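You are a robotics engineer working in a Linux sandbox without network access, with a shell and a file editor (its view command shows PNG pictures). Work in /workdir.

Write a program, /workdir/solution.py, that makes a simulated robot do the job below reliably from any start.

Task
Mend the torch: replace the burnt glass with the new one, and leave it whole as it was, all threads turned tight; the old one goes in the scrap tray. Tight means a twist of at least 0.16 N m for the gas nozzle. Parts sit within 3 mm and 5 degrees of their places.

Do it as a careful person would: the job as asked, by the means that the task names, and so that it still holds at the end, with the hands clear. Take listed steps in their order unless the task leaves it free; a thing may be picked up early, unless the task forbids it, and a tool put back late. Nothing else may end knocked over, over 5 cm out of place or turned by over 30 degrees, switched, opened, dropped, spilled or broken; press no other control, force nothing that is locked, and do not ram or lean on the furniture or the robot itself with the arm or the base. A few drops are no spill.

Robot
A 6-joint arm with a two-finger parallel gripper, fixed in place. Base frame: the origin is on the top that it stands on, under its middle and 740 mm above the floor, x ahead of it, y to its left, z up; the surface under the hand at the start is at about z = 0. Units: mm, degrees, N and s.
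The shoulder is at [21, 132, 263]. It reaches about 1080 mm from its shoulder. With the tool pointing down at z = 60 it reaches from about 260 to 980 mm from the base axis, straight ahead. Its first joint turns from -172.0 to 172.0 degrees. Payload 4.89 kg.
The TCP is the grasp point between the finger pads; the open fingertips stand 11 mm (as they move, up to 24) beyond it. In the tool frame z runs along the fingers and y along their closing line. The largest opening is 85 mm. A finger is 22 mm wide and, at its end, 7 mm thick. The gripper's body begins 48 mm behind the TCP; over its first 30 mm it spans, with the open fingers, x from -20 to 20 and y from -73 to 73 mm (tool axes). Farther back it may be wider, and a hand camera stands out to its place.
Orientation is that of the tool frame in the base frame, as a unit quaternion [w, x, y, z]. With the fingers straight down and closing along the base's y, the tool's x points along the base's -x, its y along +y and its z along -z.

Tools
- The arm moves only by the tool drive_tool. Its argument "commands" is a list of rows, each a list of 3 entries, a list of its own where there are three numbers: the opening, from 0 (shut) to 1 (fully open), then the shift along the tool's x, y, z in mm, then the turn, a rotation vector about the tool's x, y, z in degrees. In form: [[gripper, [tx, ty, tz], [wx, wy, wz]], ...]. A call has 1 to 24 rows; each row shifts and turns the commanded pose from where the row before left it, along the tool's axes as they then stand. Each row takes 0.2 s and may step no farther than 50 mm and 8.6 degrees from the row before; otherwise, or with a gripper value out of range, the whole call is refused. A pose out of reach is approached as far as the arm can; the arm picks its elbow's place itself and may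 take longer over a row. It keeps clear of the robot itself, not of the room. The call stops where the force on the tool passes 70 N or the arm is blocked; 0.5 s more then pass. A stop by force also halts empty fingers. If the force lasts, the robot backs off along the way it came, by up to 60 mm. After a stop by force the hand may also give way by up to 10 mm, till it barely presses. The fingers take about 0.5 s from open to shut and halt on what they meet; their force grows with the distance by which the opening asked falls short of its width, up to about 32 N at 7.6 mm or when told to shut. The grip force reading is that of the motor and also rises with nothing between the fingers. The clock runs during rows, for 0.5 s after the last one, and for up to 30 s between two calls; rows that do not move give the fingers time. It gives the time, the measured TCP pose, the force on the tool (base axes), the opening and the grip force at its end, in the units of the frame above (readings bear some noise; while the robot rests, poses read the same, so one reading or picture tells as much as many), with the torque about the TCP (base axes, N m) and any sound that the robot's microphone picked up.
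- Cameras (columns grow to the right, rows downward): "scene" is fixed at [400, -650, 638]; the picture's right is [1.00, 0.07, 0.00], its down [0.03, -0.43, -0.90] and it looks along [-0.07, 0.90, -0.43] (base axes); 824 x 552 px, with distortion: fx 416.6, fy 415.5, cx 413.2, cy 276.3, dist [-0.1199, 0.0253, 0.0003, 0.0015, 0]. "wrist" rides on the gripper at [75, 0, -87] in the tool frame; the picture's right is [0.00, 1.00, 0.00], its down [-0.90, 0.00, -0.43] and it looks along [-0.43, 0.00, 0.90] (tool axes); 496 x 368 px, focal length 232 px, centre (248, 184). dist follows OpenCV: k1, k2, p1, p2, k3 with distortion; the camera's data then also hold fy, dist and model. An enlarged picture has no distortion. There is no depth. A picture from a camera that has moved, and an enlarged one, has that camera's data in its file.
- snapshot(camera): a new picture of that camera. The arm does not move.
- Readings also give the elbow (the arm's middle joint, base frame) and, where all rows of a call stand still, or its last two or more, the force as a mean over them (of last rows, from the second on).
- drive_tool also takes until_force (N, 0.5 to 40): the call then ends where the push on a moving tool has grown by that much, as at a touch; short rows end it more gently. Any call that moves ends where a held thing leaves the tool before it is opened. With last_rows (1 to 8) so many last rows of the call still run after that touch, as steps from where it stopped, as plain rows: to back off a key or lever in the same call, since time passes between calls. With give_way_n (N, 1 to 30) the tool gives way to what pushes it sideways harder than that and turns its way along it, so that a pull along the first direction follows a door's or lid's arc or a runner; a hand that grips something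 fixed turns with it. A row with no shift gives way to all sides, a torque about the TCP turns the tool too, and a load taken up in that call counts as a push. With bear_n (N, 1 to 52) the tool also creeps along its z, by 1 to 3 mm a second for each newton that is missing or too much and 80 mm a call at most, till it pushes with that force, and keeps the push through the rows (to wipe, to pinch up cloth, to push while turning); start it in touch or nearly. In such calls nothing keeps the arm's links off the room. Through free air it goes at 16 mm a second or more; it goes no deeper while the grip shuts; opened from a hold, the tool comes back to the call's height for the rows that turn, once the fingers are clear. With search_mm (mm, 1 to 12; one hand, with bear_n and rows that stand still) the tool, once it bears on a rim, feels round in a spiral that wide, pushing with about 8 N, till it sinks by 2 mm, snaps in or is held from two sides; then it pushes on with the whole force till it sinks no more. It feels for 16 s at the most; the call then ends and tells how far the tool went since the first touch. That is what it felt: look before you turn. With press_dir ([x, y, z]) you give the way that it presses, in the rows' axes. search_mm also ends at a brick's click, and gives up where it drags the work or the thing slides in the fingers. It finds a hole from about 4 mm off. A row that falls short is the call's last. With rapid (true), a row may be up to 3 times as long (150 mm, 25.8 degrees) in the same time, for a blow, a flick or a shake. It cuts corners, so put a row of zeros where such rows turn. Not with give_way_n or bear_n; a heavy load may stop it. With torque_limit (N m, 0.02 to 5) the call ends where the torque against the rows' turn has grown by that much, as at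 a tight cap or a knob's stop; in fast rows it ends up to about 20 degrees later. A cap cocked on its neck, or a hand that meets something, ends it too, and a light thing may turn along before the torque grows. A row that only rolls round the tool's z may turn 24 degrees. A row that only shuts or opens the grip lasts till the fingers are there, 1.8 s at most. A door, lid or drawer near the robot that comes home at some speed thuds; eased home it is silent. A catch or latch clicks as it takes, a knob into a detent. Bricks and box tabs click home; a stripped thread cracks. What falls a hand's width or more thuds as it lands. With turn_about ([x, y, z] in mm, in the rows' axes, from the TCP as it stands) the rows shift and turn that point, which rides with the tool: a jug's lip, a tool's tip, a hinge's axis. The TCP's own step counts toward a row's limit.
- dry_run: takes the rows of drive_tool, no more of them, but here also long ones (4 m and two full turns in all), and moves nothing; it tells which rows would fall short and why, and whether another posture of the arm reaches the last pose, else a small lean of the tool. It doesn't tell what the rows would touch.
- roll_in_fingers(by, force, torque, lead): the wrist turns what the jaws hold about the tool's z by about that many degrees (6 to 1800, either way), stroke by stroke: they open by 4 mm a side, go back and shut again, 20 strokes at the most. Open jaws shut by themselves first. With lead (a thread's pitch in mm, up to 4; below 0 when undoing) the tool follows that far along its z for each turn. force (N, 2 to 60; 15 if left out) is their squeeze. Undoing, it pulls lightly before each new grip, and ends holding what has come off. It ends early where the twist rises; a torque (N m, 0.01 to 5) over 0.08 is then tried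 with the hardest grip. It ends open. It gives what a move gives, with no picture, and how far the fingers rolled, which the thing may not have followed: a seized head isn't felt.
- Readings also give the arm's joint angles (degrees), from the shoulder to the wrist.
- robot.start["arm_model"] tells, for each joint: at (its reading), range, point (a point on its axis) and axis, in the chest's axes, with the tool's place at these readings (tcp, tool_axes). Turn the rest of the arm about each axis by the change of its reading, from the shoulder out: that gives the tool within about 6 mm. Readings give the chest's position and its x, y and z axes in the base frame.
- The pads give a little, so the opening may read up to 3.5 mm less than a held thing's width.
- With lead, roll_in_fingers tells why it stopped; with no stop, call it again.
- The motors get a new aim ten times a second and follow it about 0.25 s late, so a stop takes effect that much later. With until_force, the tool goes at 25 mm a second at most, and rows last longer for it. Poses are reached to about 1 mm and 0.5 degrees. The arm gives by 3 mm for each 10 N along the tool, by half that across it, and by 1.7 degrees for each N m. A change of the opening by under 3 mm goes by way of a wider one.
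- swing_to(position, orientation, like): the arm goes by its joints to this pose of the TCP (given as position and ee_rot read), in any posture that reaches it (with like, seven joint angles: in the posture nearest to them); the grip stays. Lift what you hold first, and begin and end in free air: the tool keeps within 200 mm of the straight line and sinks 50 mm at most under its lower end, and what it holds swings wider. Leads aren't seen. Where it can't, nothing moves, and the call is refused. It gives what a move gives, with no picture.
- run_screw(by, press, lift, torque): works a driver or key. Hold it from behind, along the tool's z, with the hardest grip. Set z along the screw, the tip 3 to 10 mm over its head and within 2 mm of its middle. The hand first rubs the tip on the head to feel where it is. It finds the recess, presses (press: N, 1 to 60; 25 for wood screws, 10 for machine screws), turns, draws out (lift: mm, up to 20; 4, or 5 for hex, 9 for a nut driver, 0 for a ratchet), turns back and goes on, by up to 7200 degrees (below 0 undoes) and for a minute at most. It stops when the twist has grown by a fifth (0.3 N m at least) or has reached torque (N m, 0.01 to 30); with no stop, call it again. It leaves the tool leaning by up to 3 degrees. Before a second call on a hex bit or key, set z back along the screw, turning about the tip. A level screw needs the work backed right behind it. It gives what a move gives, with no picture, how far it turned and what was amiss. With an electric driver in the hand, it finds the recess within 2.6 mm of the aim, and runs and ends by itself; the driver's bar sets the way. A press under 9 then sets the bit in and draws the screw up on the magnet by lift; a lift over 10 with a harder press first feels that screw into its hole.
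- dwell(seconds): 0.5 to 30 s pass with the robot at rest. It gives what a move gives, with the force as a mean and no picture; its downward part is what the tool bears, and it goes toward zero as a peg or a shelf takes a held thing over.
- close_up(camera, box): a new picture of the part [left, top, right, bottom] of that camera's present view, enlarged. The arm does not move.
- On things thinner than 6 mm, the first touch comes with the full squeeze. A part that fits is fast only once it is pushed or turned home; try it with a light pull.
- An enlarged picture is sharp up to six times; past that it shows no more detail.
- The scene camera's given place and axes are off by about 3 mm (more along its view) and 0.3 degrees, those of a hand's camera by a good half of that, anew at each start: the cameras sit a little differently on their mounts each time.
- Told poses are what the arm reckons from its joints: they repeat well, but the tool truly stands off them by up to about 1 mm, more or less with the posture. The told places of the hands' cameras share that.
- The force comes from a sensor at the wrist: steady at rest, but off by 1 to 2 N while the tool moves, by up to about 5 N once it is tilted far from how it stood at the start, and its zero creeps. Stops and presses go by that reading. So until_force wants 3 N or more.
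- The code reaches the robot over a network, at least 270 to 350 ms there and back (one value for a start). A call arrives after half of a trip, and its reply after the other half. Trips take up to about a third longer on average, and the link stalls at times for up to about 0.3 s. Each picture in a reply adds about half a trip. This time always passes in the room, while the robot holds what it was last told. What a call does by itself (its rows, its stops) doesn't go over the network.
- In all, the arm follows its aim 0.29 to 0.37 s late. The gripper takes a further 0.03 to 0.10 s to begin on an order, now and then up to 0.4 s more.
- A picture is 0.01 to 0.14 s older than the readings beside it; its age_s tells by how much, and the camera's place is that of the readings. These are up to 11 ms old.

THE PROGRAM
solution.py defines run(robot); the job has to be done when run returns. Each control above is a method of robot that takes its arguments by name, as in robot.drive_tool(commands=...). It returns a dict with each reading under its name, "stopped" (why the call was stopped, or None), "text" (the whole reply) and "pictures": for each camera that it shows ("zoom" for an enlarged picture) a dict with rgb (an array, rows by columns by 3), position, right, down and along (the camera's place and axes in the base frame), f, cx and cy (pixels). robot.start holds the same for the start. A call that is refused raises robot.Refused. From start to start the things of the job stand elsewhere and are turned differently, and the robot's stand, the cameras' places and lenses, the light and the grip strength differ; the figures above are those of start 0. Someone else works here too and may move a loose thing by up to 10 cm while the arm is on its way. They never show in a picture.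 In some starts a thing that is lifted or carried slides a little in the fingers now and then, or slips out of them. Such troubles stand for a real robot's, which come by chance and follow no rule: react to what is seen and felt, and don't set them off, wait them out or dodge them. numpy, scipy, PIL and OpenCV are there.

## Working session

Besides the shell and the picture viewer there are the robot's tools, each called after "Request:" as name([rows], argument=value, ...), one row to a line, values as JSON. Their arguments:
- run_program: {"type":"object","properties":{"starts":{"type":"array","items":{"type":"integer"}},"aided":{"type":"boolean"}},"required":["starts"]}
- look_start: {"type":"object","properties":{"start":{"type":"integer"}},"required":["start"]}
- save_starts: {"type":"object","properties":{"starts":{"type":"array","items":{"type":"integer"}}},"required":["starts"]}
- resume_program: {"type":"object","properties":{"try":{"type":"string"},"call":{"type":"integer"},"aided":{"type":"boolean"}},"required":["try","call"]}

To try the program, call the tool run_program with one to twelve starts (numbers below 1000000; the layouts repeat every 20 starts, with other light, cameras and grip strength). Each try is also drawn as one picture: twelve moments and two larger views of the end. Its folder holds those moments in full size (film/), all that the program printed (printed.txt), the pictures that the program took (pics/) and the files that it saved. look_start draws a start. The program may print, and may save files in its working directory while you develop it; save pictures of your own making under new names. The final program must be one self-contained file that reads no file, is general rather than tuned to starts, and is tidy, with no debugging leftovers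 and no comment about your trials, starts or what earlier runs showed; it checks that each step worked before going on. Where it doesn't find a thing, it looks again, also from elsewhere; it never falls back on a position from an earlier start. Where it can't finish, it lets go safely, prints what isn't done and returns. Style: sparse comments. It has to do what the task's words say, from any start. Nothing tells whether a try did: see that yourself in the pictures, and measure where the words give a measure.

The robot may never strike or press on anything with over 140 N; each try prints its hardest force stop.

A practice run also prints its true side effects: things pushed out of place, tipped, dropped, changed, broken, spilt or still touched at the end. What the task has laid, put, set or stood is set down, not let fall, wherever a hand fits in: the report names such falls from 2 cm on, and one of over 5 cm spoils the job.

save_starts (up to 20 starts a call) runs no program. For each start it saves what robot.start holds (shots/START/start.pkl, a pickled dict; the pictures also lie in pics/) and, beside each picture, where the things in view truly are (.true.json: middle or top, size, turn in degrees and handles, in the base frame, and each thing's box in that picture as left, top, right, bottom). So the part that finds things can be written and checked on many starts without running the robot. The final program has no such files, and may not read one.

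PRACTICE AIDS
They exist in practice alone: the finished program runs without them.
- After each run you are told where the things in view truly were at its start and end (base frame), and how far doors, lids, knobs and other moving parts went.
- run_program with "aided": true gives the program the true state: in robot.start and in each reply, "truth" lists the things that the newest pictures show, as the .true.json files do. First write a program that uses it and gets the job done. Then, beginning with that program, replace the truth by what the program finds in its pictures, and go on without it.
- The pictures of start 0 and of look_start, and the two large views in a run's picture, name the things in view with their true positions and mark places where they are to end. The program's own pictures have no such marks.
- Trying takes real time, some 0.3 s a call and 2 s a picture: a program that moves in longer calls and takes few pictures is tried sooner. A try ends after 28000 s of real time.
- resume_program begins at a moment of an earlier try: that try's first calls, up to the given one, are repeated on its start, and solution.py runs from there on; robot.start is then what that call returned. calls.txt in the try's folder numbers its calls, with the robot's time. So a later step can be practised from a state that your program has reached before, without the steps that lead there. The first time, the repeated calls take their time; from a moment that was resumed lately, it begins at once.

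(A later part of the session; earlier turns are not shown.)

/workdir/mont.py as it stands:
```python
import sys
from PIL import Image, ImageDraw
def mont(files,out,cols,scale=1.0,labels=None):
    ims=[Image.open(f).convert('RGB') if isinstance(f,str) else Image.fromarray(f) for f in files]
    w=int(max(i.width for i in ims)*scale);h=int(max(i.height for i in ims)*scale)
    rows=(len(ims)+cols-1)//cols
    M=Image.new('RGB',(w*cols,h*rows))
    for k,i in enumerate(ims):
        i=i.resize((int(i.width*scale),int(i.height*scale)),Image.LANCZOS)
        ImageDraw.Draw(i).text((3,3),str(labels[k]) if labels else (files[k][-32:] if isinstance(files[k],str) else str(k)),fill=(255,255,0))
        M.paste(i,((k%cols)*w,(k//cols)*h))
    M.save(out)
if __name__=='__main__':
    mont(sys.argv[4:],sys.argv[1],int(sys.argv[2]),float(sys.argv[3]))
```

```bash
cd /workdir && cat src/10_view.py src/20_parts.py src/25_shapes.py src/40_eyes.py
```

```text
# ---------------------------------------------------------------- pictures

def camera_axes(picture):
    return np.c_[picture["right"], picture["down"], picture["along"]]


class Blob:
    """The least rectangle round some level points."""

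    def __init__(self, points):
        centre, sides, slope = cv2.minAreaRect(points[:, :2].astype(np.float32))
        order = np.argsort(sides)
        self.centre, self.sides = at(centre, points[0, 2]), np.array(sides)[order]
        self.axes = np.array([heading(slope), heading(slope + 90)])[order]

    def depth(self, points):
        """How far inside the points are."""
        return (self.sides / 2 - np.abs((points - self.centre) @ self.axes.T)).min(-1)


class View:
    """A picture with the place and axes of its camera."""

    def __init__(self, picture, origin, axes):
        self.origin, self.axes = np.array(origin, float), axes
        self.focal = np.array([picture["f"], picture.get("fy", picture["f"])])
        self.centre = np.array([picture["cx"], picture["cy"]]) - 0.5
        self.dist = np.array(picture.get("dist", np.zeros(5)), float)
        self.rgb = cv2.GaussianBlur(picture["rgb"].astype(np.float32), (0, 0), 0.7)
        self.size = np.array(self.rgb.shape[1::-1])
        self.colour = colour_maps(self.rgb)

    def project(self, points):
        local = (np.asarray(points, float) - self.origin) @ self.axes
        flat = local[..., :2] / np.maximum(local[..., 2:], 1e-3)
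        if self.dist.any():
            k1, k2, p1, p2, k3 = self.dist
            x, y = np.moveaxis(np.clip(flat, -3, 3), -1, 0)
            rr = x * x + y * y
            gain = 1 + rr * (k1 + rr * (k2 + rr * k3))
            flat = np.stack([x * gain + 2 * p1 * x * y + p2 * (rr + 2 * x * x),
                             y * gain + 2 * p2 * x * y + p1 * (rr + 2 * y * y)], -1)
        return np.clip(flat * self.focal + self.centre, -1e4, 1e4)

    def rays(self, pixels):
        flat = (np.asarray(pixels, float) - self.centre) / self.focal
        if self.dist.any():
            flat = cv2.undistortPoints(flat.reshape(-1, 1, 2), np.eye(3), self.dist).reshape(flat.shape)
        return unit(np.concatenate([flat, np.ones_like(flat[..., :1])], -1)) @ self.axes.T

    def on_plane(self, pixels, z):
        rays = self.rays(pixels)
        return self.origin + rays * (z - self.origin[2]) / np.minimum(rays[..., 2:], -1e-3)

    def shows(self, pixels, margin=0):
        return ((pixels >= margin) & (pixels <= self.size - 1 - margin)).all(-1)

    def mm_per_pixel(self, point):
        return (point - self.origin) @ self.axes[:, 2] / self.focal[0]

    def match(self, colour, points):
        """How well the picture has that colour at a two-dimensional array of points."""
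        ahead = unit(points - self.origin) @ self.axes[:, 2] > 0.4
        return sample(self.colour[colour], self.project(points)) * ahead

    def blobs(self, colour, z, hidden=False):
        """The patches of a colour, measured as if they lay at height z."""
        mask = ((self.colour[colour] > 0.4) & ~np.array(hidden)).astype(np.uint8)
        mask = cv2.morphologyEx(mask, cv2.MORPH_CLOSE, np.ones((3, 3)))
        for contour in cv2.findContours(mask, cv2.RETR_EXTERNAL, cv2.CHAIN_APPROX_NONE)[0]:
            if len(contour) >= 8:
                yield Blob(self.on_plane(contour[:, 0], z))


def sample(image, pixels):
    """The image at a two-dimensional array of pixels; zero outside."""
    return cv2.remap(image, pixels.astype(np.float32), None, cv2.INTER_LINEAR)


def colour_maps(rgb):
    """For each material, how well each pixel matches it (0 to 1)."""
    hue, sat, value = cv2.split(cv2.cvtColor(rgb, cv2.COLOR_RGB2HSV))
    hue = wrap(hue - 120) + 120
    sat = sat * value / (value + 12)
    bright = max(np.percentile(value[::4, ::4], 70), 70)

    def band(low, high, soft):
        return ramp(hue, low - soft, low + soft) * ramp(hue, high + soft, high - soft)

    maps = {
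        "red": band(-30, 13, 4) * ramp(sat, 0.15, 0.4),
        "copper": band(11, 34, 3) * ramp(sat, 0.15, 0.4),
        "brass": band(32, 75, 3) * ramp(sat, 0.12, 0.35),
        "tan": band(17, 45, 4) * ramp(sat, 0.2, 0.4),
        "blue": band(195, 245, 6) * ramp(sat, 0.4, 0.52),
        "table": band(172, 240, 8) * ramp(sat, 0.04, 0.09) * ramp(sat, 0.5, 0.42)
        * ramp(value / bright, 0.3, 0.45),
        "pale": ramp(sat, 0.22, 0.14) * (1 - band(172, 240, 8) * ramp(sat, 0.05, 0.11))
        * ramp(value / bright, 0.55, 0.8),
        "black": ramp(value / bright, 0.62, 0.35) * ramp(sat * value, 35, 20),
    }
    shade = 1.5 * np.log(value + 10)
    maps["brass bore"] = maps["brass"] - shade
    maps["copper bore"] = maps["copper"] - shade
    maps["ember"] = maps["red"] * ramp(value / bright, 1.5, 0.65)
    maps["pane"] = ramp(sat, 0.42, 0.3) * ramp(value / bright, 0.25, 0.45)
    maps["soot"] = np.maximum(maps["tan"], maps["black"])
    maps["dark"] = ramp(value / bright, 2, 0)
    maps["clear"] = np.zeros_like(value)
    return {name: image.astype(np.float32) for name, image in maps.items()}


# ---------------------------------------------------------------- round parts

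def merit(fit):
    return fit.edges * (1 + fit.area) / 2


def is_good(fit):
    return fit.edges > 0.5 and fit.area > 0.5


class Part:
    """A solid of revolution. Each line of its profile runs through (radius, height, material
    from there on). grip: the TCP's height over its foot; seat: its foot's height in the torch;
    entry: the height at which it first meets the torch; waist: where it is held when toppled;
    lying: its lean then."""

    def __init__(self, name, colours, lines, grip, seat, entry, waist, lying=90):
        self.name, self.colours, self.grip = name, colours, grip
        self.seat, self.entry, self.waist, self.lying = seat, entry, waist, lying
        self.materials = ["clear"] + sorted({p[2] for line in lines for p in line} - {"clear"})
        self.faces = [(*a[:2], *b[:2], self.materials.index(a[2]))
                      for line in lines for a, b in zip(line, line[1:])]
        self.faint = np.array([m in ("clear", "black", "brass bore") for m in self.materials])
        self.rims = sorted({p[:2] for line in lines for p in line if p[0] > 0})
        self.radius = max(r for r, _ in self.rims)
        self.height = max(z for _, z in self.rims)
        self.opening = (2 * self.radius + 17) / 85

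    def middle(self, pose):
        return pose.foot + pose.axis * self.height / 2

    def posed(self, middle, axis):
        return Pose(middle - axis * self.height / 2, axis)

    def lowest(self, pose):
        lean = np.hypot(*pose.axis[:2])
        return pose.foot[2] + min(z * pose.axis[2] - r * lean for r, z in self.rims)

    def resting(self, point, axis):
        """The pose on the table with its middle over that point."""
        pose = self.posed(at(point, 0), axis)
        return Pose(pose.foot - UP * self.lowest(pose), axis)

    def grasp_point(self, pose, rotation):
        if not toppled(pose):
            return self.middle(pose) - rotation[:, 2] * (self.grip - self.height / 2)
        point = pose.foot + pose.axis * self.waist - rotation[:, 2] * 13
        return at(point, max(point[2], self.lowest(pose) + 28))

    def cast(self, view, pose, pixels):
        """The material that each pixel's ray meets first."""
        frame = align(UP, pose.axis)
        o = (view.origin - pose.foot) @ frame
        d = view.rays(pixels) @ frame
        nearest = np.full(d.shape[:-1], np.inf)
        found = np.zeros(d.shape[:-1], int)
        with np.errstate(all="ignore"):
            for r0, z0, r1, z1, material in self.faces:
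                if z0 == z1:
                    t = (z0 - o[2]) / d[..., 2]
                    r = np.hypot(o[0] + t * d[..., 0], o[1] + t * d[..., 1])
                    hits = [(t, (r - r0) * (r - r1) <= 0)]
                else:
                    k = (r1 - r0) / (z1 - z0)
                    q = r0 + k * (o[2] - z0)
                    a = d[..., 0] ** 2 + d[..., 1] ** 2 - (k * d[..., 2]) ** 2
                    b = d[..., :2] @ o[:2] - k * q * d[..., 2]
                    root = np.sqrt(b * b - a * (o[:2] @ o[:2] - q * q))
                    hits = [(t, (o[2] + t * d[..., 2] - z0) * (o[2] + t * d[..., 2] - z1) <= 0)
                            for t in ((-b - root) / a, (-b + root) / a)]
                for t, within in hits:
                    first = within & (t > 0) & (t < nearest)
                    nearest[first], found[first] = t[first], material
        return found

    def outline(self, view, pose):
        """Where the picture should change material: points, image normals, both materials."""
        frame = align(UP, pose.axis)
        eye = (view.origin - pose.foot) @ frame
        points, tangents = [], []
        for r, z in self.rims:
            a = np.linspace(0, 2 * np.pi, int(30 + 3 * r), endpoint=False)
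            points.append(np.c_[r * np.cos(a), r * np.sin(a), z + 0 * a])
            tangents.append(np.c_[-np.sin(a), np.cos(a), 0 * a])
        for r0, z0, r1, z1, _ in self.faces:
            if abs(z1 - z0) < 3:
                continue
            grazing = (r0 + (r1 - r0) / (z1 - z0) * (eye[2] - z0)) / max(np.hypot(*eye[:2]), 1e-6)
            for side in (-1, 1) if abs(grazing) < 1 else ():
                out = heading(bearing(eye) + side * np.degrees(np.arccos(grazing)))
                a, b = r0 * out + z0 * UP, r1 * out + z1 * UP
                t = np.linspace(0.08, 0.92, int(abs(z1 - z0) / 2))[:, None]
                points.append(a + t * (b - a))
                tangents.append(unit(b - a) + 0 * t)
        points = pose.foot + np.vstack(points) @ frame.T
        pixels = view.project(points)
        along = unit(view.project(points + 0.05 * np.vstack(tangents) @ frame.T) - pixels)
        normals = along[:, ::-1] * [1, -1]
        hair = 0.06 / view.mm_per_pixel(self.middle(pose))
        behind, ahead = self.cast(view, pose, pixels + np.array([-hair, hair])[:, None, None] * normals)
        keep = (behind != ahead) & view.shows(pixels, 4)
        return points[keep], normals[keep], behind[keep], ahead[keep]

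    def edges(self, view, pose, reach):
        """Outline points, their normals, the nearby edges' pixels, whether each was seen,
        and how surely it should have been."""
        points, normals, behind, ahead = self.outline(view, pose)
        due = np.where(self.faint[behind] & self.faint[ahead], 0.25, 1.0)
        if len(points) < 12:
            return points, normals, normals, np.zeros(len(points), bool), due
        pixels = view.project(points)
        steps = np.arange(-np.ceil(reach) - 3, np.ceil(reach) + 3.1, 0.5)
        lines = pixels[:, None] + steps[:, None] * normals[:, None]
        maps = np.array([sample(view.colour[m], lines) for m in self.materials])
        index = np.arange(len(points))
        match = maps[behind, index] - maps[ahead, index]
        change = np.clip(match[:, 1:-9] - match[:, 9:-1], 0, 1)
        rgb = sample(view.rgb, lines)
        contrast = np.linalg.norm(rgb[:, 3:-7] - rgb[:, 7:-3], axis=-1)
        steps = steps[5:-5]
        score = contrast * ramp(change, 0.1, 0.5) * np.exp(-0.5 * (steps / reach) ** 2)
        best = np.clip(score.argmax(1), 1, len(steps) - 2)
        for _ in range(2):
            uphill = np.array([contrast[index, best + k] for k in (-1, 0, 1)]).argmax(0) - 1
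            best = np.clip(best + uphill, 1, len(steps) - 2)
        a, b, c = (contrast[index, best + k] for k in (-1, 0, 1))
        shift = steps[best] + 0.5 * np.clip((a - c) / np.minimum(2 * (a - 2 * b + c), -1e-6), -1, 1)
        return points, normals, pixels + shift[:, None] * normals, score.max(1) > 4, due

    def fit(self, view, pose, within=3.0, trust=10.0, lean=20.0):
        """Pull the pose onto the picture's edges; trust (mm) and lean (degrees) say how far
        the given pose may be off, within how far off its outline may look (mm)."""
        start, start_axis = self.middle(pose), pose.axis
        middle, axis = start, start_axis
        scale = view.mm_per_pixel(middle)
        prior = 1 / np.repeat([trust, lean], 3) ** 2
        share = 0.0
        for reach in np.maximum(np.array([1, 0.7, 0.45, 0.3, 0.15, 0.1]) * within / scale, 2):
            points, normals, targets, seen, due = self.edges(view, self.posed(middle, axis), reach)
            if seen.sum() < 12:
                return Fit(self.posed(middle, axis), 0.0, 0.0)
            points, normals, targets = points[seen], normals[seen], targets[seen]
            for _ in range(4):
                pixels = view.project(points)
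                miss = ((targets - pixels) * normals).sum(1)
                slope = np.stack([((view.project(points + 0.01 * e) - pixels) * normals).sum(1) * 100
                                  for e in np.eye(3)], 1)
                slope = np.c_[slope, np.radians(np.cross(points - middle, slope))]
                weight = 0.5 / (1 + (miss / (0.35 * reach)) ** 2) ** 2
                drift = np.r_[middle - start, turn_vector(align(start_axis, axis))]
                normal = (slope.T * weight) @ slope + np.diag(prior)
                normal[3:, 3:] += 10 * np.outer(axis, axis)
                step = np.linalg.solve(normal, (slope.T * weight) @ miss - prior * drift)
                points = (points - middle) @ turn(step[3:]).T + middle + step[:3]
                middle, axis = middle + step[:3], turn(step[3:]) @ axis
            share = due[seen] @ (np.abs(miss) < max(1.2, 0.3 / scale)) / due.sum()
        pose = self.posed(middle, axis)
        return Fit(pose, share, self.overlap(view, pose))

    def best_fit(self, view, poses, spread, lean=10.0, allowed=lambda pose: True):
        """The best fit from the given poses and from spread mm round each of them.
        A fit that changes the lean has to be clearly better than one that keeps it."""
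        shifts = [ZERO] + [spread * view.axes @ heading(a) for a in range(0, 360, 60)]
        starts = [Pose(pose.foot + shift, pose.axis) for pose in poses for shift in shifts]
        fits = []
        for give in (0.3, lean):
            tries = [self.fit(view, pose, spread, lean=give) for pose in starts]
            fits.append(max((fit for fit in tries if allowed(fit.pose)), key=merit,
                            default=Fit(poses[0], 0.0, 0.0)))
        best = fits[1] if merit(fits[1]) > merit(fits[0]) + 0.05 else fits[0]
        finer = self.fit(view, best.pose, 1.0, lean=lean)
        return finer if best.edges and merit(finer) > merit(best) - 0.03 else best

    def overlap(self, view, pose):
        """The least share of any of the part's own colours that the picture bears out."""
        middle = self.middle(pose)
        half = np.hypot(self.radius, self.height / 2) / view.mm_per_pixel(middle)
        steps = np.linspace(-half, half, 36)
        pixels = view.project(middle) + np.stack(np.meshgrid(steps, steps), -1)
        found = self.cast(view, pose, pixels)
        shares = []
        for colour in self.colours:
            own = (found == self.materials.index(colour)) & view.shows(pixels)
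            if own.sum() > 25:
                shares.append(float(sample(view.colour[colour], pixels)[own].mean()))
        return min(shares, default=0.0)

    def guesses(self, view, point):
        """The ways of resting that would put the part's own colour round that point's pixel."""
        pixel = view.project(point)
        steps = np.linspace(-2.4, 2.4, 50) * self.radius / view.mm_per_pixel(point)
        pixels = pixel + np.stack(np.meshgrid(steps, steps), -1)
        axes = [UP, -UP] + [turn(heading(a) * self.lying) @ UP for a in range(0, 360, 30)]
        for pose in [self.resting(point, axis) for axis in axes] + [Pose(UP * self.seat, UP)]:
            z = self.middle(pose)[2]
            pose = self.posed(view.on_plane(pixel, z), pose.axis)
            own = pixels[self.cast(view, pose, pixels) == self.materials.index(self.colours[0])]
            if len(own):
                yield self.posed(view.on_plane(2 * pixel - (own.min(0) + own.max(0)) / 2, z), pose.axis)


def glass(name, rim, pane):
    lines = [[(10.9, 0, rim), (14, 0, rim), (14.9, 1.8, rim), (14.9, 18, rim), (10.9, 18, rim),
              (10.9, 13, pane), (0, 13, pane)],
             [(10.9, 0, rim), (10.9, 10, pane), (0, 10, pane)]]
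    return Part(name, (rim, pane), lines, grip=32.5, seat=82, entry=88, waist=9)


NEW_GLASS = glass("new glass", "red", "pane")
BURNT_GLASS = glass("burnt glass", "ember", "soot")
GAS_RING = Part("brass gas ring", ("brass",),
                [[(7.9, 0, "brass"), (10.7, 0, "brass"), (10.7, 5, "brass"), (14.9, 5, "brass"),
                  (15, 16.8, "brass"), (14.5, 17.5, "brass"), (7.9, 17.5, "brass bore"),
                  (7.9, 0, "brass")]],
                grip=31, seat=94.6, entry=100, waist=11)
NOZZLE = Part("gas nozzle", ("copper", "black"),
              [[(0, 30, "black"), (20.3, 30, "black"), (20.3, 0, "black"), (23.9, 0, "black"),
                (23.9, 21.7, "black"), (22.4, 22, "black"), (20.9, 34, "black"), (17, 37.1, "black"),
                (14.6, 37.1, "copper"), (14.6, 42.9, "copper"), (4.44, 72, "copper"),
                (2.86, 72, "copper bore"), (2.86, 60, "copper bore"), (0, 60, "copper")]],
              grip=29, seat=80, entry=112, waist=13, lying=114)


# ---------------------------------------------------------------- the cameras

class Eyes:
    """Takes pictures. The hand camera's place follows from the TCP and its mount."""

    def __init__(self, arm):
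        self.arm, self.robot = arm, arm.robot
        self.lens = picture = arm.state["pictures"]["wrist"]
        self.offset = camera_axes(picture).T @ (picture["position"] - arm.position)
        self.mount = arm.rotation.T @ camera_axes(picture)
        self.twist = np.eye(3)

    def view(self, reply, name):
        picture = reply["pictures"][name]
        axes = camera_axes(picture) @ self.twist
        return View(picture, self.arm.position + axes @ self.offset, axes)

    def scene(self):
        picture = self.robot.snapshot(camera="scene")["pictures"]["scene"]
        return View(picture, picture["position"], camera_axes(picture))

    def wide(self):
        return self.view(self.robot.snapshot(camera="wrist"), "wrist")

    def close(self, point, radius):
        """An enlarged picture of so many mm round a point."""
        local = (self.arm.rotation @ self.mount).T @ (point - self.arm.position) - self.offset
        scale = self.lens["f"] / max(local[2], 40)
        size = np.array(self.lens["rgb"].shape[1::-1])
        half = size * np.clip(radius * scale / size[1], 1 / 12, 1 / 2)
        centre = np.clip(local[:2] * scale + [self.lens["cx"], self.lens["cy"]], half, size - half)
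        box = np.r_[centre - half, centre + half].round().astype(int).tolist()
        return self.view(self.robot.close_up(camera="wrist", box=box), "zoom")

    def measure(self, part, pose, spread=3.0, lean=10.0):
        """The part's pose from a close picture, or None if it isn't about there."""
        view = self.close(part.middle(pose), 1.6 * part.radius + 2 * spread)
        fit = part.best_fit(view, [pose], spread, lean)
        self.last = view
        return fit.pose if is_good(fit) else None

    def calibrate(self, sightings, z):
        """Correct the mount so that (view, point) sightings of one point, at about that
        height, agree. Returns the point."""
        def misses(x):
            out = [x[:3] / 2.5, x[3:6] / 0.25, [(x[8] - z) / 0.7]]
            for view, point in sightings:
                seen = view.axes.T @ (point - view.origin)
                tcp = view.origin - view.axes @ self.offset
                due = (view.axes @ turn(x[3:6])).T @ (x[6:] - tcp) - self.offset - x[:3]
                out += [(due[:2] / due[2] - seen[:2] / seen[2]) * seen[2] / 0.2,
                        [(due[2] - seen[2]) * (250 / seen[2]) ** 2]]
            return np.concatenate(out)

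        x = least_squares(misses, np.r_[np.zeros(6), sightings[-1][1]], loss="soft_l1").x
        self.offset, self.twist = self.offset + x[:3], self.twist @ turn(x[3:6])
        return x[6:]
```

```bash
cd /workdir && cat devtail.py lg.sh show.py build.sh; ls runs | tail -8; ./lg.sh 015_start16 170 | tail -90
```

```text
# ---- dev logging
import pickle as _pk, time as _t, traceback as _tb
np.set_printoptions(precision=2, suppress=True, linewidth=220)
_LOG, _F = [], []
def _w(*a):
    if not _F: _F.append(open('log.txt', 'w', buffering=1))
    print(*a, file=_F[0])
class _Robot:
    def __init__(s, r): s.r = r; s.start = r.start; s.Refused = r.Refused; s.n = 0; s.truth = {}; s.note(r.start)
    def note(s, r):
        for t in r.get('truth', []): s.truth[t['name']] = t
    def __getattr__(s, name):
        f = getattr(s.r, name)
        def call(**k):
            import sys
            st = [x.name for x in _tb.extract_stack()[:-1] if x.name not in ('run', '_run', '<lambda>', 'drive', 'g', '<module>', '<genexpr>')][-4:]
            r = f(**k); s.n += 1; s.note(r)
            o = {a: b for a, b in k.items() if a != 'commands'}
            ex = {a: b for a, b in r.items() if a not in ('stopped','text','time','position','ee_rot','wrist_force','wrist_torque','gripper_width','grip_force','joint angles','elbow','chest position','chest axes','truth','pictures','mean force') and 'joints allow' not in a}
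            if name in ('snapshot', 'close_up'):
                _w(s.n, r.get('time'), name, k.get('camera'), '/'.join(st))
            else:
                _w(s.n, r.get('time'), '/'.join(st), len(k.get('commands', [])), o or '', r.get('position'), 'j7', r.get('joint angles', [0])[-1], 'F', r.get('wrist_force'), 'Tz', r.get('wrist_torque', [0])[-1], 'w', r.get('gripper_width'), str(ex)[:200] if ex else '', ('STOP ' + r['stopped'][:70]) if r.get('stopped') else '')
            return r
        return call
_vi = View.__init__
def _init(s, picture, origin, axes):
    _vi(s, picture, origin, axes); s.picture = picture; s.k = len(_LOG)
    pic = dict(picture); pic['rgb'] = cv2.imencode('.png', pic['rgb'])[1]
    _LOG.append(dict(pic=pic, origin=s.origin, axes=axes, fits=[], n=_R[0].n, truth=dict(_R[0].truth), tag='/'.join([x.name for x in _tb.extract_stack()[:-3]][-3:])))
View.__init__ = _init
_bf = Part.best_fit
def _best(s, view, *a, **k):
    f = _bf(s, view, *a, **k); _LOG[view.k]['fits'].append((s.name, tuple(f.pose), f.edges, f.area))
    t = _R[0].truth.get(s.name)
    _w('    fit', view.k, s.name, s.middle(f.pose), 'lean %.1f e %.2f a %.2f' % (angle(f.pose.axis, UP), f.edges, f.area), (t['centre'], t['tilt']) if t else '')
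    return f
Part.best_fit = _best
_cal = Eyes.calibrate
def _c(s, *a):
    o = s.offset; p = _cal(s, *a); _w('    calib', p, s.offset - o, turn_vector(s.twist)); return p
Eyes.calibrate = _c
_R = []
_run = run
def run(robot):
    _R.append(_Robot(robot)); t0 = _t.time()
    try: _run(_R[0])
    except Exception: print(_tb.format_exc()[-900:])
    finally:
        _pk.dump(_LOG, open('log.pkl', 'wb')); print('calls', _R[0].n, 'pics', len(_LOG), 'real %.0f' % (_t.time() - t0))
#!/bin/sh
# compact log
grep -v 'snapshot\|close_up' runs/$1/log.txt | sed "s/_run_code\///; s/{'until_force': /{uf /; s/STOP the force on the tool changed by as much.*/TOUCH/" | cut -c1-${2:-190}
import sys,pickle,glob
exec(''.join(open(f).read() for f in sorted(glob.glob('/workdir/src/*.py'))))
from mont import mont
PARTS={p.name:p for p in(NEW_GLASS,BURNT_GLASS,GAS_RING,NOZZLE)}
def logs(run):
    L=pickle.load(open(f'runs/{run}/log.pkl','rb'))
    for e in L: e['pic']['rgb']=cv2.imdecode(e['pic']['rgb'],1)
    return L
def view(e): return View(e['pic'],e['origin'],e['axes'])
def draw(e,fits=None):
    v=view(e);im=e['pic']['rgb'].copy()
    for name,pose,ed,ar in (e['fits'] if fits is None else fits)[-1:]:
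        P,n,t,seen,_=PARTS[name].edges(v,Pose(*pose),2)
        for q,s in zip(v.project(P),seen): cv2.circle(im,tuple(q.round().astype(int).tolist()),1,(0,255,0) if s else (255,0,255),-1)
    return cv2.resize(im,(496,368)) if im.shape[1]!=496 else im
if __name__=='__main__':
    L=logs(sys.argv[1]);ks=[k for a in sys.argv[3:] for k in (range(len(L))[slice(*[int(x) if x else None for x in a.split(':')])] if ':' in a else [int(a)%len(L)])]
    sc=float(sys.argv[2])
    mont([draw(L[k]) for k in ks],'v/a.png',int(1500/496/sc),sc,['%d %s %s'%(k,L[k]['tag'][-22:],' '.join('%.2f'%x for x in L[k]['fits'][-1][2:]) if L[k]['fits'] else '') for k in ks])
#!/bin/sh
cd /workdir
cat src/*.py > solution.py
[ "$1" = final ] || cat devtail.py $2 >> solution.py
python3 -m py_compile solution.py && wc -l solution.py
013_start0
013_start15
014_start0
014_start15
015_start0
015_start15
015_start16
015_start19
    fit 10 gas nozzle [517.23 106.54 116.1 ] lean 0.1 e 0.93 a 0.72 ([520.0, 105.0, 116.0], 0)
17 28.4 attempt/survey/travel/move 5  [517.8, 103.2, 184.9] j7 -134.8 F [0.1, 0.2, 0.6] Tz 0.0 w 85.2  
    fit 11 gas nozzle [517.71 106.66 115.92] lean 0.1 e 0.89 a 0.86 ([520.0, 105.0, 116.0], 0)
19 32.8 attempt/survey/travel/move 13  [517.8, 102.0, 184.9] j7 -45.0 F [-0.1, 0.5, -0.1] Tz -0.01 w 85.2  
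    fit 12 gas nozzle [522.23 107.4  116.16] lean 0.2 e 0.90 a 0.88 ([520.0, 105.0, 116.0], 0)
21 37.2 attempt/survey/travel/move 13  [517.7, 102.1, 185.4] j7 44.9 F [0.4, -0.1, 0.0] Tz 0.0 w 85.2  
    fit 13 gas nozzle [523.   103.08 116.02] lean 0.2 e 0.84 a 0.85 ([520.0, 105.0, 116.0], 0)
23 41.8 attempt/survey/travel/move 13  [517.6, 102.0, 185.1] j7 134.8 F [-0.3, 0.2, -0.2] Tz -0.01 w 85.2  
    fit 14 gas nozzle [518.57 102.3  116.16] lean 0.2 e 0.87 a 0.87 ([520.0, 105.0, 116.0], 0)
    calib [520.   104.82 115.99] [-0.77 -2.78 -1.25] [-0.01  0.02 -0.02]
25 44.5 look_from/travel/rise/move 4  [517.2, 102.2, 320.2] j7 135.2 F [0.1, -0.2, 0.4] Tz 0.01 w 85.2  
26 49.5 find_tray/look_from/travel/move 20  [798.4, 254.5, 320.9] j7 0.1 F [-0.5, -0.4, 0.2] Tz 0.0 w 85.2  
28 52.9 find/inspect/travel/move 9  [520.5, 105.0, 198.8] j7 -0.3 F [0.5, -0.2, 0.2] Tz 0.01 w 85.2  
29 54.3 find/inspect/travel/move 2  [519.5, 104.8, 168.7] j7 0.0 F [0.2, -0.1, 0.7] Tz 0.01 w 85.2  
    fit 16 gas nozzle [520.4  104.91 116.08] lean 0.2 e 0.85 a 0.89 ([520.0, 105.0, 116.0], 0)
31 56.7 take_off/take/pick/grip 2  [519.5, 104.8, 168.8] j7 -0.1 F [0.2, -0.1, 0.9] Tz 0.01 w 65.2  
32 58.1 take_off/take/pick/move 2  [520.5, 105.5, 141.3] j7 0.5 F [0.1, -0.1, 0.7] Tz 0.01 w 65.2  
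33 60.5 take_off/take/pick/move 7 {uf 6} [519.2, 104.0, 109.1] j7 -0.1 F [-0.1, 0.2, 0.4] Tz 0.0 w 65.2  
    fit 17 gas nozzle [520.64 104.67 115.96] lean 0.4 e 0.62 a 0.94 ([520.0, 105.0, 116.0], 0)
35 63.6 take/pick/close_on/grip 2  [519.3, 104.9, 109.1] j7 -0.2 F [-1.8, 3.0, 1.1] Tz -0.02 w 48.4  
36 66.3 take/pick/unscrew/roll 8 {'torque_limit': 0.9} [521.7, 104.5, 109.9] j7 -160.1 F [6.9, 2.2, 0.5] Tz -0.04 w 48.4  
37 67.8 take/pick/unscrew/move 5 {uf 6} [521.7, 104.5, 109.9] j7 -160.5 F [4.2, 0.3, 0.2] Tz -0.04 w 48.4 {'stopped in row 4': "the force on the tool changed by as much a
38 69.8 pick/unscrew/regrip/grip 2  [521.7, 104.5, 109.9] j7 -160.6 F [0.0, 0.6, 0.2] Tz -0.01 w 65.6  
39 74.0 pick/unscrew/regrip/roll 15  [519.4, 104.1, 110.3] j7 160.3 F [0.2, 0.1, -0.3] Tz 0.0 w 65.6  
40 76.0 pick/unscrew/regrip/settle 5  [520.2, 105.1, 109.1] j7 160.6 F [-0.6, 0.0, 0.6] Tz 0.02 w 65.6  
41 78.5 unscrew/regrip/close_on/grip 2  [520.3, 104.8, 109.3] j7 160.6 F [0.1, -0.4, 0.4] Tz 0.01 w 48.0  
42 82.5 take/pick/unscrew/roll 15 {'torque_limit': 0.9} [520.4, 105.0, 110.6] j7 -159.7 F [-0.1, -0.3, 0.3] Tz -0.03 w 48.0  
43 84.1 take/pick/unscrew/move 5 {uf 6} [520.4, 105.0, 110.6] j7 -159.7 F [-0.3, 0.1, -0.3] Tz 0.0 w 48.0 {'stopped in row 3': "the force on the tool changed by as much a
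44 85.8 pick/unscrew/regrip/grip 2  [520.4, 105.0, 110.5] j7 -159.7 F [0.0, 0.2, 0.2] Tz 0.01 w 65.2  
45 89.8 pick/unscrew/regrip/roll 15  [520.3, 105.0, 110.2] j7 159.8 F [-0.2, -0.2, 0.1] Tz 0.0 w 65.2  
46 92.1 unscrew/regrip/close_on/grip 2  [520.4, 104.7, 110.5] j7 159.7 F [0.6, -0.3, 0.0] Tz 0.01 w 46.8  
47 96.1 take/pick/unscrew/roll 15 {'torque_limit': 0.9} [520.2, 104.8, 111.8] j7 -159.9 F [-0.2, -0.3, 0.4] Tz -0.03 w 46.8  
48 97.7 take/pick/unscrew/move 5 {uf 6} [520.2, 104.8, 111.8] j7 -159.9 F [-0.2, -0.5, -0.5] Tz -0.01 w 46.8 {'stopped in row 3': "the force on the tool changed by as muc
49 99.3 pick/unscrew/regrip/grip 2  [520.2, 104.8, 111.7] j7 -159.9 F [0.0, 0.2, -0.1] Tz 0.0 w 65.2  
50 103.3 pick/unscrew/regrip/roll 15  [520.1, 104.8, 111.4] j7 160.0 F [-0.1, 0.0, 0.6] Tz 0.0 w 65.2  
51 105.1 unscrew/regrip/close_on/grip 2  [520.2, 104.7, 111.7] j7 160.0 F [0.6, -0.1, 0.4] Tz 0.0 w 48.0  
52 109.2 take/pick/unscrew/roll 15 {'torque_limit': 0.9} [520.5, 105.2, 113.1] j7 -159.7 F [0.1, 0.1, 0.6] Tz -0.02 w 48.0  
53 111.3 take/pick/unscrew/move 5 {uf 6} [520.3, 104.9, 121.2] j7 -159.9 F [0.1, 0.0, -1.0] Tz -0.02 w 48.0  
54 113.5 take_off/take/pick/move 1 {uf 10} [519.9, 105.2, 149.3] j7 -159.7 F [0.3, -0.1, -1.0] Tz -0.01 w 48.0  
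55 114.9 take/pick/rise/move 2  [519.8, 105.2, 164.7] j7 -159.7 F [-0.1, 0.3, -1.0] Tz -0.01 w 48.0  
56 121.2 park/carry/travel/move 24  [520.6, -30.4, 164.6] j7 -0.3 F [0.2, 0.1, 0.5] Tz 0.0 w 0.0 {'heard': 'thud', 'stopped in row 24': 'the held thing left the tool; the
57 123.0 attempt/free_hand/let_go/grip 2  [520.6, -30.4, 164.6] j7 -0.3 F [0.3, 0.6, 0.4] Tz -0.01 w 65.6  
58 124.5 attempt/free_hand/rise/move 2  [520.7, -30.5, 199.9] j7 0.0 F [0.1, 0.1, -0.7] Tz -0.01 w 65.6  
59 126.4 find/look_from/travel/move 4  [519.9, -30.9, 320.0] j7 -0.1 F [-0.1, 0.1, 0.0] Tz -0.01 w 65.6  
    fit 19 gas nozzle [554.33  27.71  15.47] lean 114.0 e 0.92 a 0.86 ([554.0, 27.0, 19.0], 114)
62 130.6 find/look_from/travel/move 3  [554.7, 27.6, 320.0] j7 0.2 F [0.1, 0.0, 0.2] Tz -0.01 w 65.6  
    fit 21 gas nozzle [553.92  27.14  15.36] lean 113.7 e 0.82 a 0.84 ([554.0, 27.0, 19.0], 114)
65 134.9 find/inspect/travel/move 4  [533.2, 27.7, 200.4] j7 -11.9 F [0.0, -0.3, 0.4] Tz 0.01 w 65.6  
66 136.8 find/inspect/travel/move 4  [532.8, 27.8, 97.1] j7 -11.9 F [0.3, 0.3, 0.4] Tz 0.01 w 65.6  
    fit 22 gas nozzle [554.76  27.56  18.15] lean 114.3 e 0.75 a 0.89 ([554.0, 27.0, 19.0], 114)
68 139.0 take_off/take/pick/move 2  [533.7, 27.1, 72.7] j7 -11.1 F [1.0, -1.5, 1.5] Tz -0.03 w 65.2  
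69 140.7 take_off/take/pick/move 7 {uf 6} [534.1, 27.5, 64.9] j7 -11.7 F [0.1, -0.4, 0.3] Tz -0.02 w 65.6 {'stopped in row 4': "the force on the tool changed by as much a
70 142.7 attempt/free_hand/rise/move 5  [533.0, 28.5, 200.4] j7 -11.5 F [0.2, 0.6, 0.2] Tz 0.0 w 65.6  
71 144.5 look_from/travel/rise/move 4  [533.4, 29.4, 320.2] j7 -11.4 F [0.4, 0.5, -0.1] Tz -0.01 w 65.6  
72 146.2 find/look_from/travel/move 3  [554.2, 27.4, 320.3] j7 -0.2 F [-0.2, 0.2, 0.0] Tz 0.0 w 65.6  
    fit 24 gas nozzle [554.05  27.58  15.2 ] lean 113.9 e 0.89 a 0.85 ([554.0, 27.0, 19.0], 114)
75 150.5 find/inspect/travel/move 4  [533.4, 27.6, 200.0] j7 -11.7 F [0.4, 0.3, 0.6] Tz 0.0 w 65.6  
76 152.3 find/inspect/travel/move 4  [533.6, 28.3, 96.8] j7 -11.6 F [0.3, 0.8, 0.3] Tz 0.0 w 65.6  
    fit 25 gas nozzle [554.85  27.31  18.15] lean 114.3 e 0.74 a 0.89 ([554.0, 27.0, 19.0], 114)
78 154.7 take_off/take/pick/move 2  [533.5, 27.0, 73.6] j7 -12.1 F [-0.1, -1.3, 1.3] Tz -0.01 w 65.2  
79 156.3 take_off/take/pick/move 7 {uf 6} [533.7, 27.7, 67.0] j7 -12.2 F [0.1, -2.1, 1.1] Tz -0.03 w 65.2 {'stopped in row 4': "the force on the tool changed by as much a
80 158.1 attempt/free_hand/rise/move 4  [532.7, 29.1, 200.3] j7 -11.7 F [0.1, -0.1, -0.2] Tz -0.01 w 65.6  
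81 159.9 look_from/travel/rise/move 4  [532.6, 29.3, 319.7] j7 -11.7 F [0.4, 0.5, 0.2] Tz -0.02 w 65.6  
82 161.5 find/look_from/travel/move 3  [554.8, 27.7, 319.9] j7 0.1 F [-0.1, 0.0, 0.3] Tz 0.0 w 65.6  
    fit 27 gas nozzle [553.86  27.27  15.35] lean 114.2 e 0.84 a 0.88 ([554.0, 27.0, 19.0], 114)
85 166.5 find/inspect/travel/move 4  [532.3, 27.8, 200.3] j7 -11.7 F [0.1, 0.5, 0.6] Tz 0.01 w 65.6  
86 168.4 find/inspect/travel/move 4  [533.7, 27.5, 97.3] j7 -12.0 F [0.4, 0.4, 0.2] Tz 0.0 w 65.6  
    fit 28 gas nozzle [554.9   27.46  18.31] lean 114.3 e 0.75 a 0.89 ([554.0, 27.0, 19.0], 114)
88 170.7 take_off/take/pick/move 2  [533.1, 27.8, 73.6] j7 -12.0 F [1.0, -1.8, 2.4] Tz -0.02 w 65.2  
89 172.4 take_off/take/pick/move 7 {uf 6} [533.4, 27.1, 66.3] j7 -12.1 F [0.3, -0.4, -0.4] Tz -0.01 w 65.6 {'stopped in row 4': "the force on the tool changed by as much 
90 174.2 attempt/free_hand/rise/move 4  [532.6, 29.1, 200.5] j7 -11.7 F [-0.2, 0.2, -0.1] Tz -0.01 w 65.6  
91 176.1 look_from/travel/rise/move 4  [532.9, 28.5, 320.1] j7 -11.9 F [-0.2, 0.0, -0.3] Tz -0.01 w 65.6  
92 177.7 find/look_from/travel/move 3  [554.9, 27.3, 319.6] j7 0.1 F [-0.4, 0.3, 0.4] Tz 0.0 w 65.6  
    fit 30 gas nozzle [554.06  27.49  15.06] lean 114.1 e 0.84 a 0.86 ([554.0, 27.0, 19.0], 114)
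95 182.4 find/inspect/travel/move 4  [532.6, 27.5, 200.3] j7 -11.7 F [0.3, 0.2, 0.6] Tz 0.01 w 65.6  
96 184.3 find/inspect/travel/move 4  [533.6, 28.2, 97.1] j7 -11.8 F [0.1, 0.1, 0.8] Tz 0.0 w 65.6  
    fit 31 gas nozzle [554.54  27.15  18.13] lean 114.3 e 0.75 a 0.88 ([554.0, 27.0, 19.0], 114)
98 186.6 take_off/take/pick/move 2  [533.4, 27.3, 73.0] j7 -12.2 F [1.0, -1.4, 1.4] Tz -0.03 w 65.2  
99 188.5 take_off/take/pick/move 7 {uf 6} [533.9, 27.2, 60.4] j7 -12.3 F [1.3, -2.9, 1.9] Tz -0.04 w 65.2 {'stopped in row 5': "the force on the tool changed by as much a
100 190.6 attempt/free_hand/rise/move 5  [532.7, 29.4, 200.2] j7 -11.5 F [-0.3, 0.1, 0.1] Tz -0.01 w 65.6  
101 192.4 look_from/travel/rise/move 4  [533.3, 29.8, 319.9] j7 -11.6 F [-0.2, 0.0, 0.3] Tz -0.01 w 65.6  
102 194.1 find/look_from/travel/move 3  [554.2, 27.3, 320.1] j7 0.2 F [-0.3, -0.2, 0.8] Tz -0.01 w 65.6  
    fit 33 gas nozzle [553.96  27.59  15.37] lean 114.0 e 0.78 a 0.86 ([554.0, 27.0, 19.0], 114)
105 198.9 find/inspect/travel/move 4  [532.7, 27.9, 199.9] j7 -11.6 F [0.0, -0.2, 0.4] Tz 0.0 w 65.6  
106 200.7 find/inspect/travel/move 4  [533.0, 28.2, 97.5] j7 -12.2 F [-0.2, -0.2, 1.1] Tz 0.0 w 65.6  
    fit 34 gas nozzle [554.88  27.08  17.96] lean 114.2 e 0.75 a 0.87 ([554.0, 27.0, 19.0], 114)
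108 203.0 take_off/take/pick/move 2  [534.4, 27.6, 72.8] j7 -11.7 F [0.1, -1.8, 1.6] Tz 0.02 w 65.2  
109 204.7 take_off/take/pick/move 7 {uf 6} [534.6, 27.5, 64.2] j7 -11.7 F [0.0, -0.7, 0.2] Tz 0.0 w 65.6 {'stopped in row 4': "the force on the tool changed by as much as
110 206.7 withdraw/free_hand/rise/move 5  [533.0, 29.3, 200.6] j7 -11.9 F [0.0, 0.1, 0.0] Tz -0.03 w 65.6  
111 208.6 mend/withdraw/rise/move 4  [532.8, 29.4, 319.9] j7 -11.8 F [-0.1, -0.3, -0.4] Tz -0.02 w 65.6  
```

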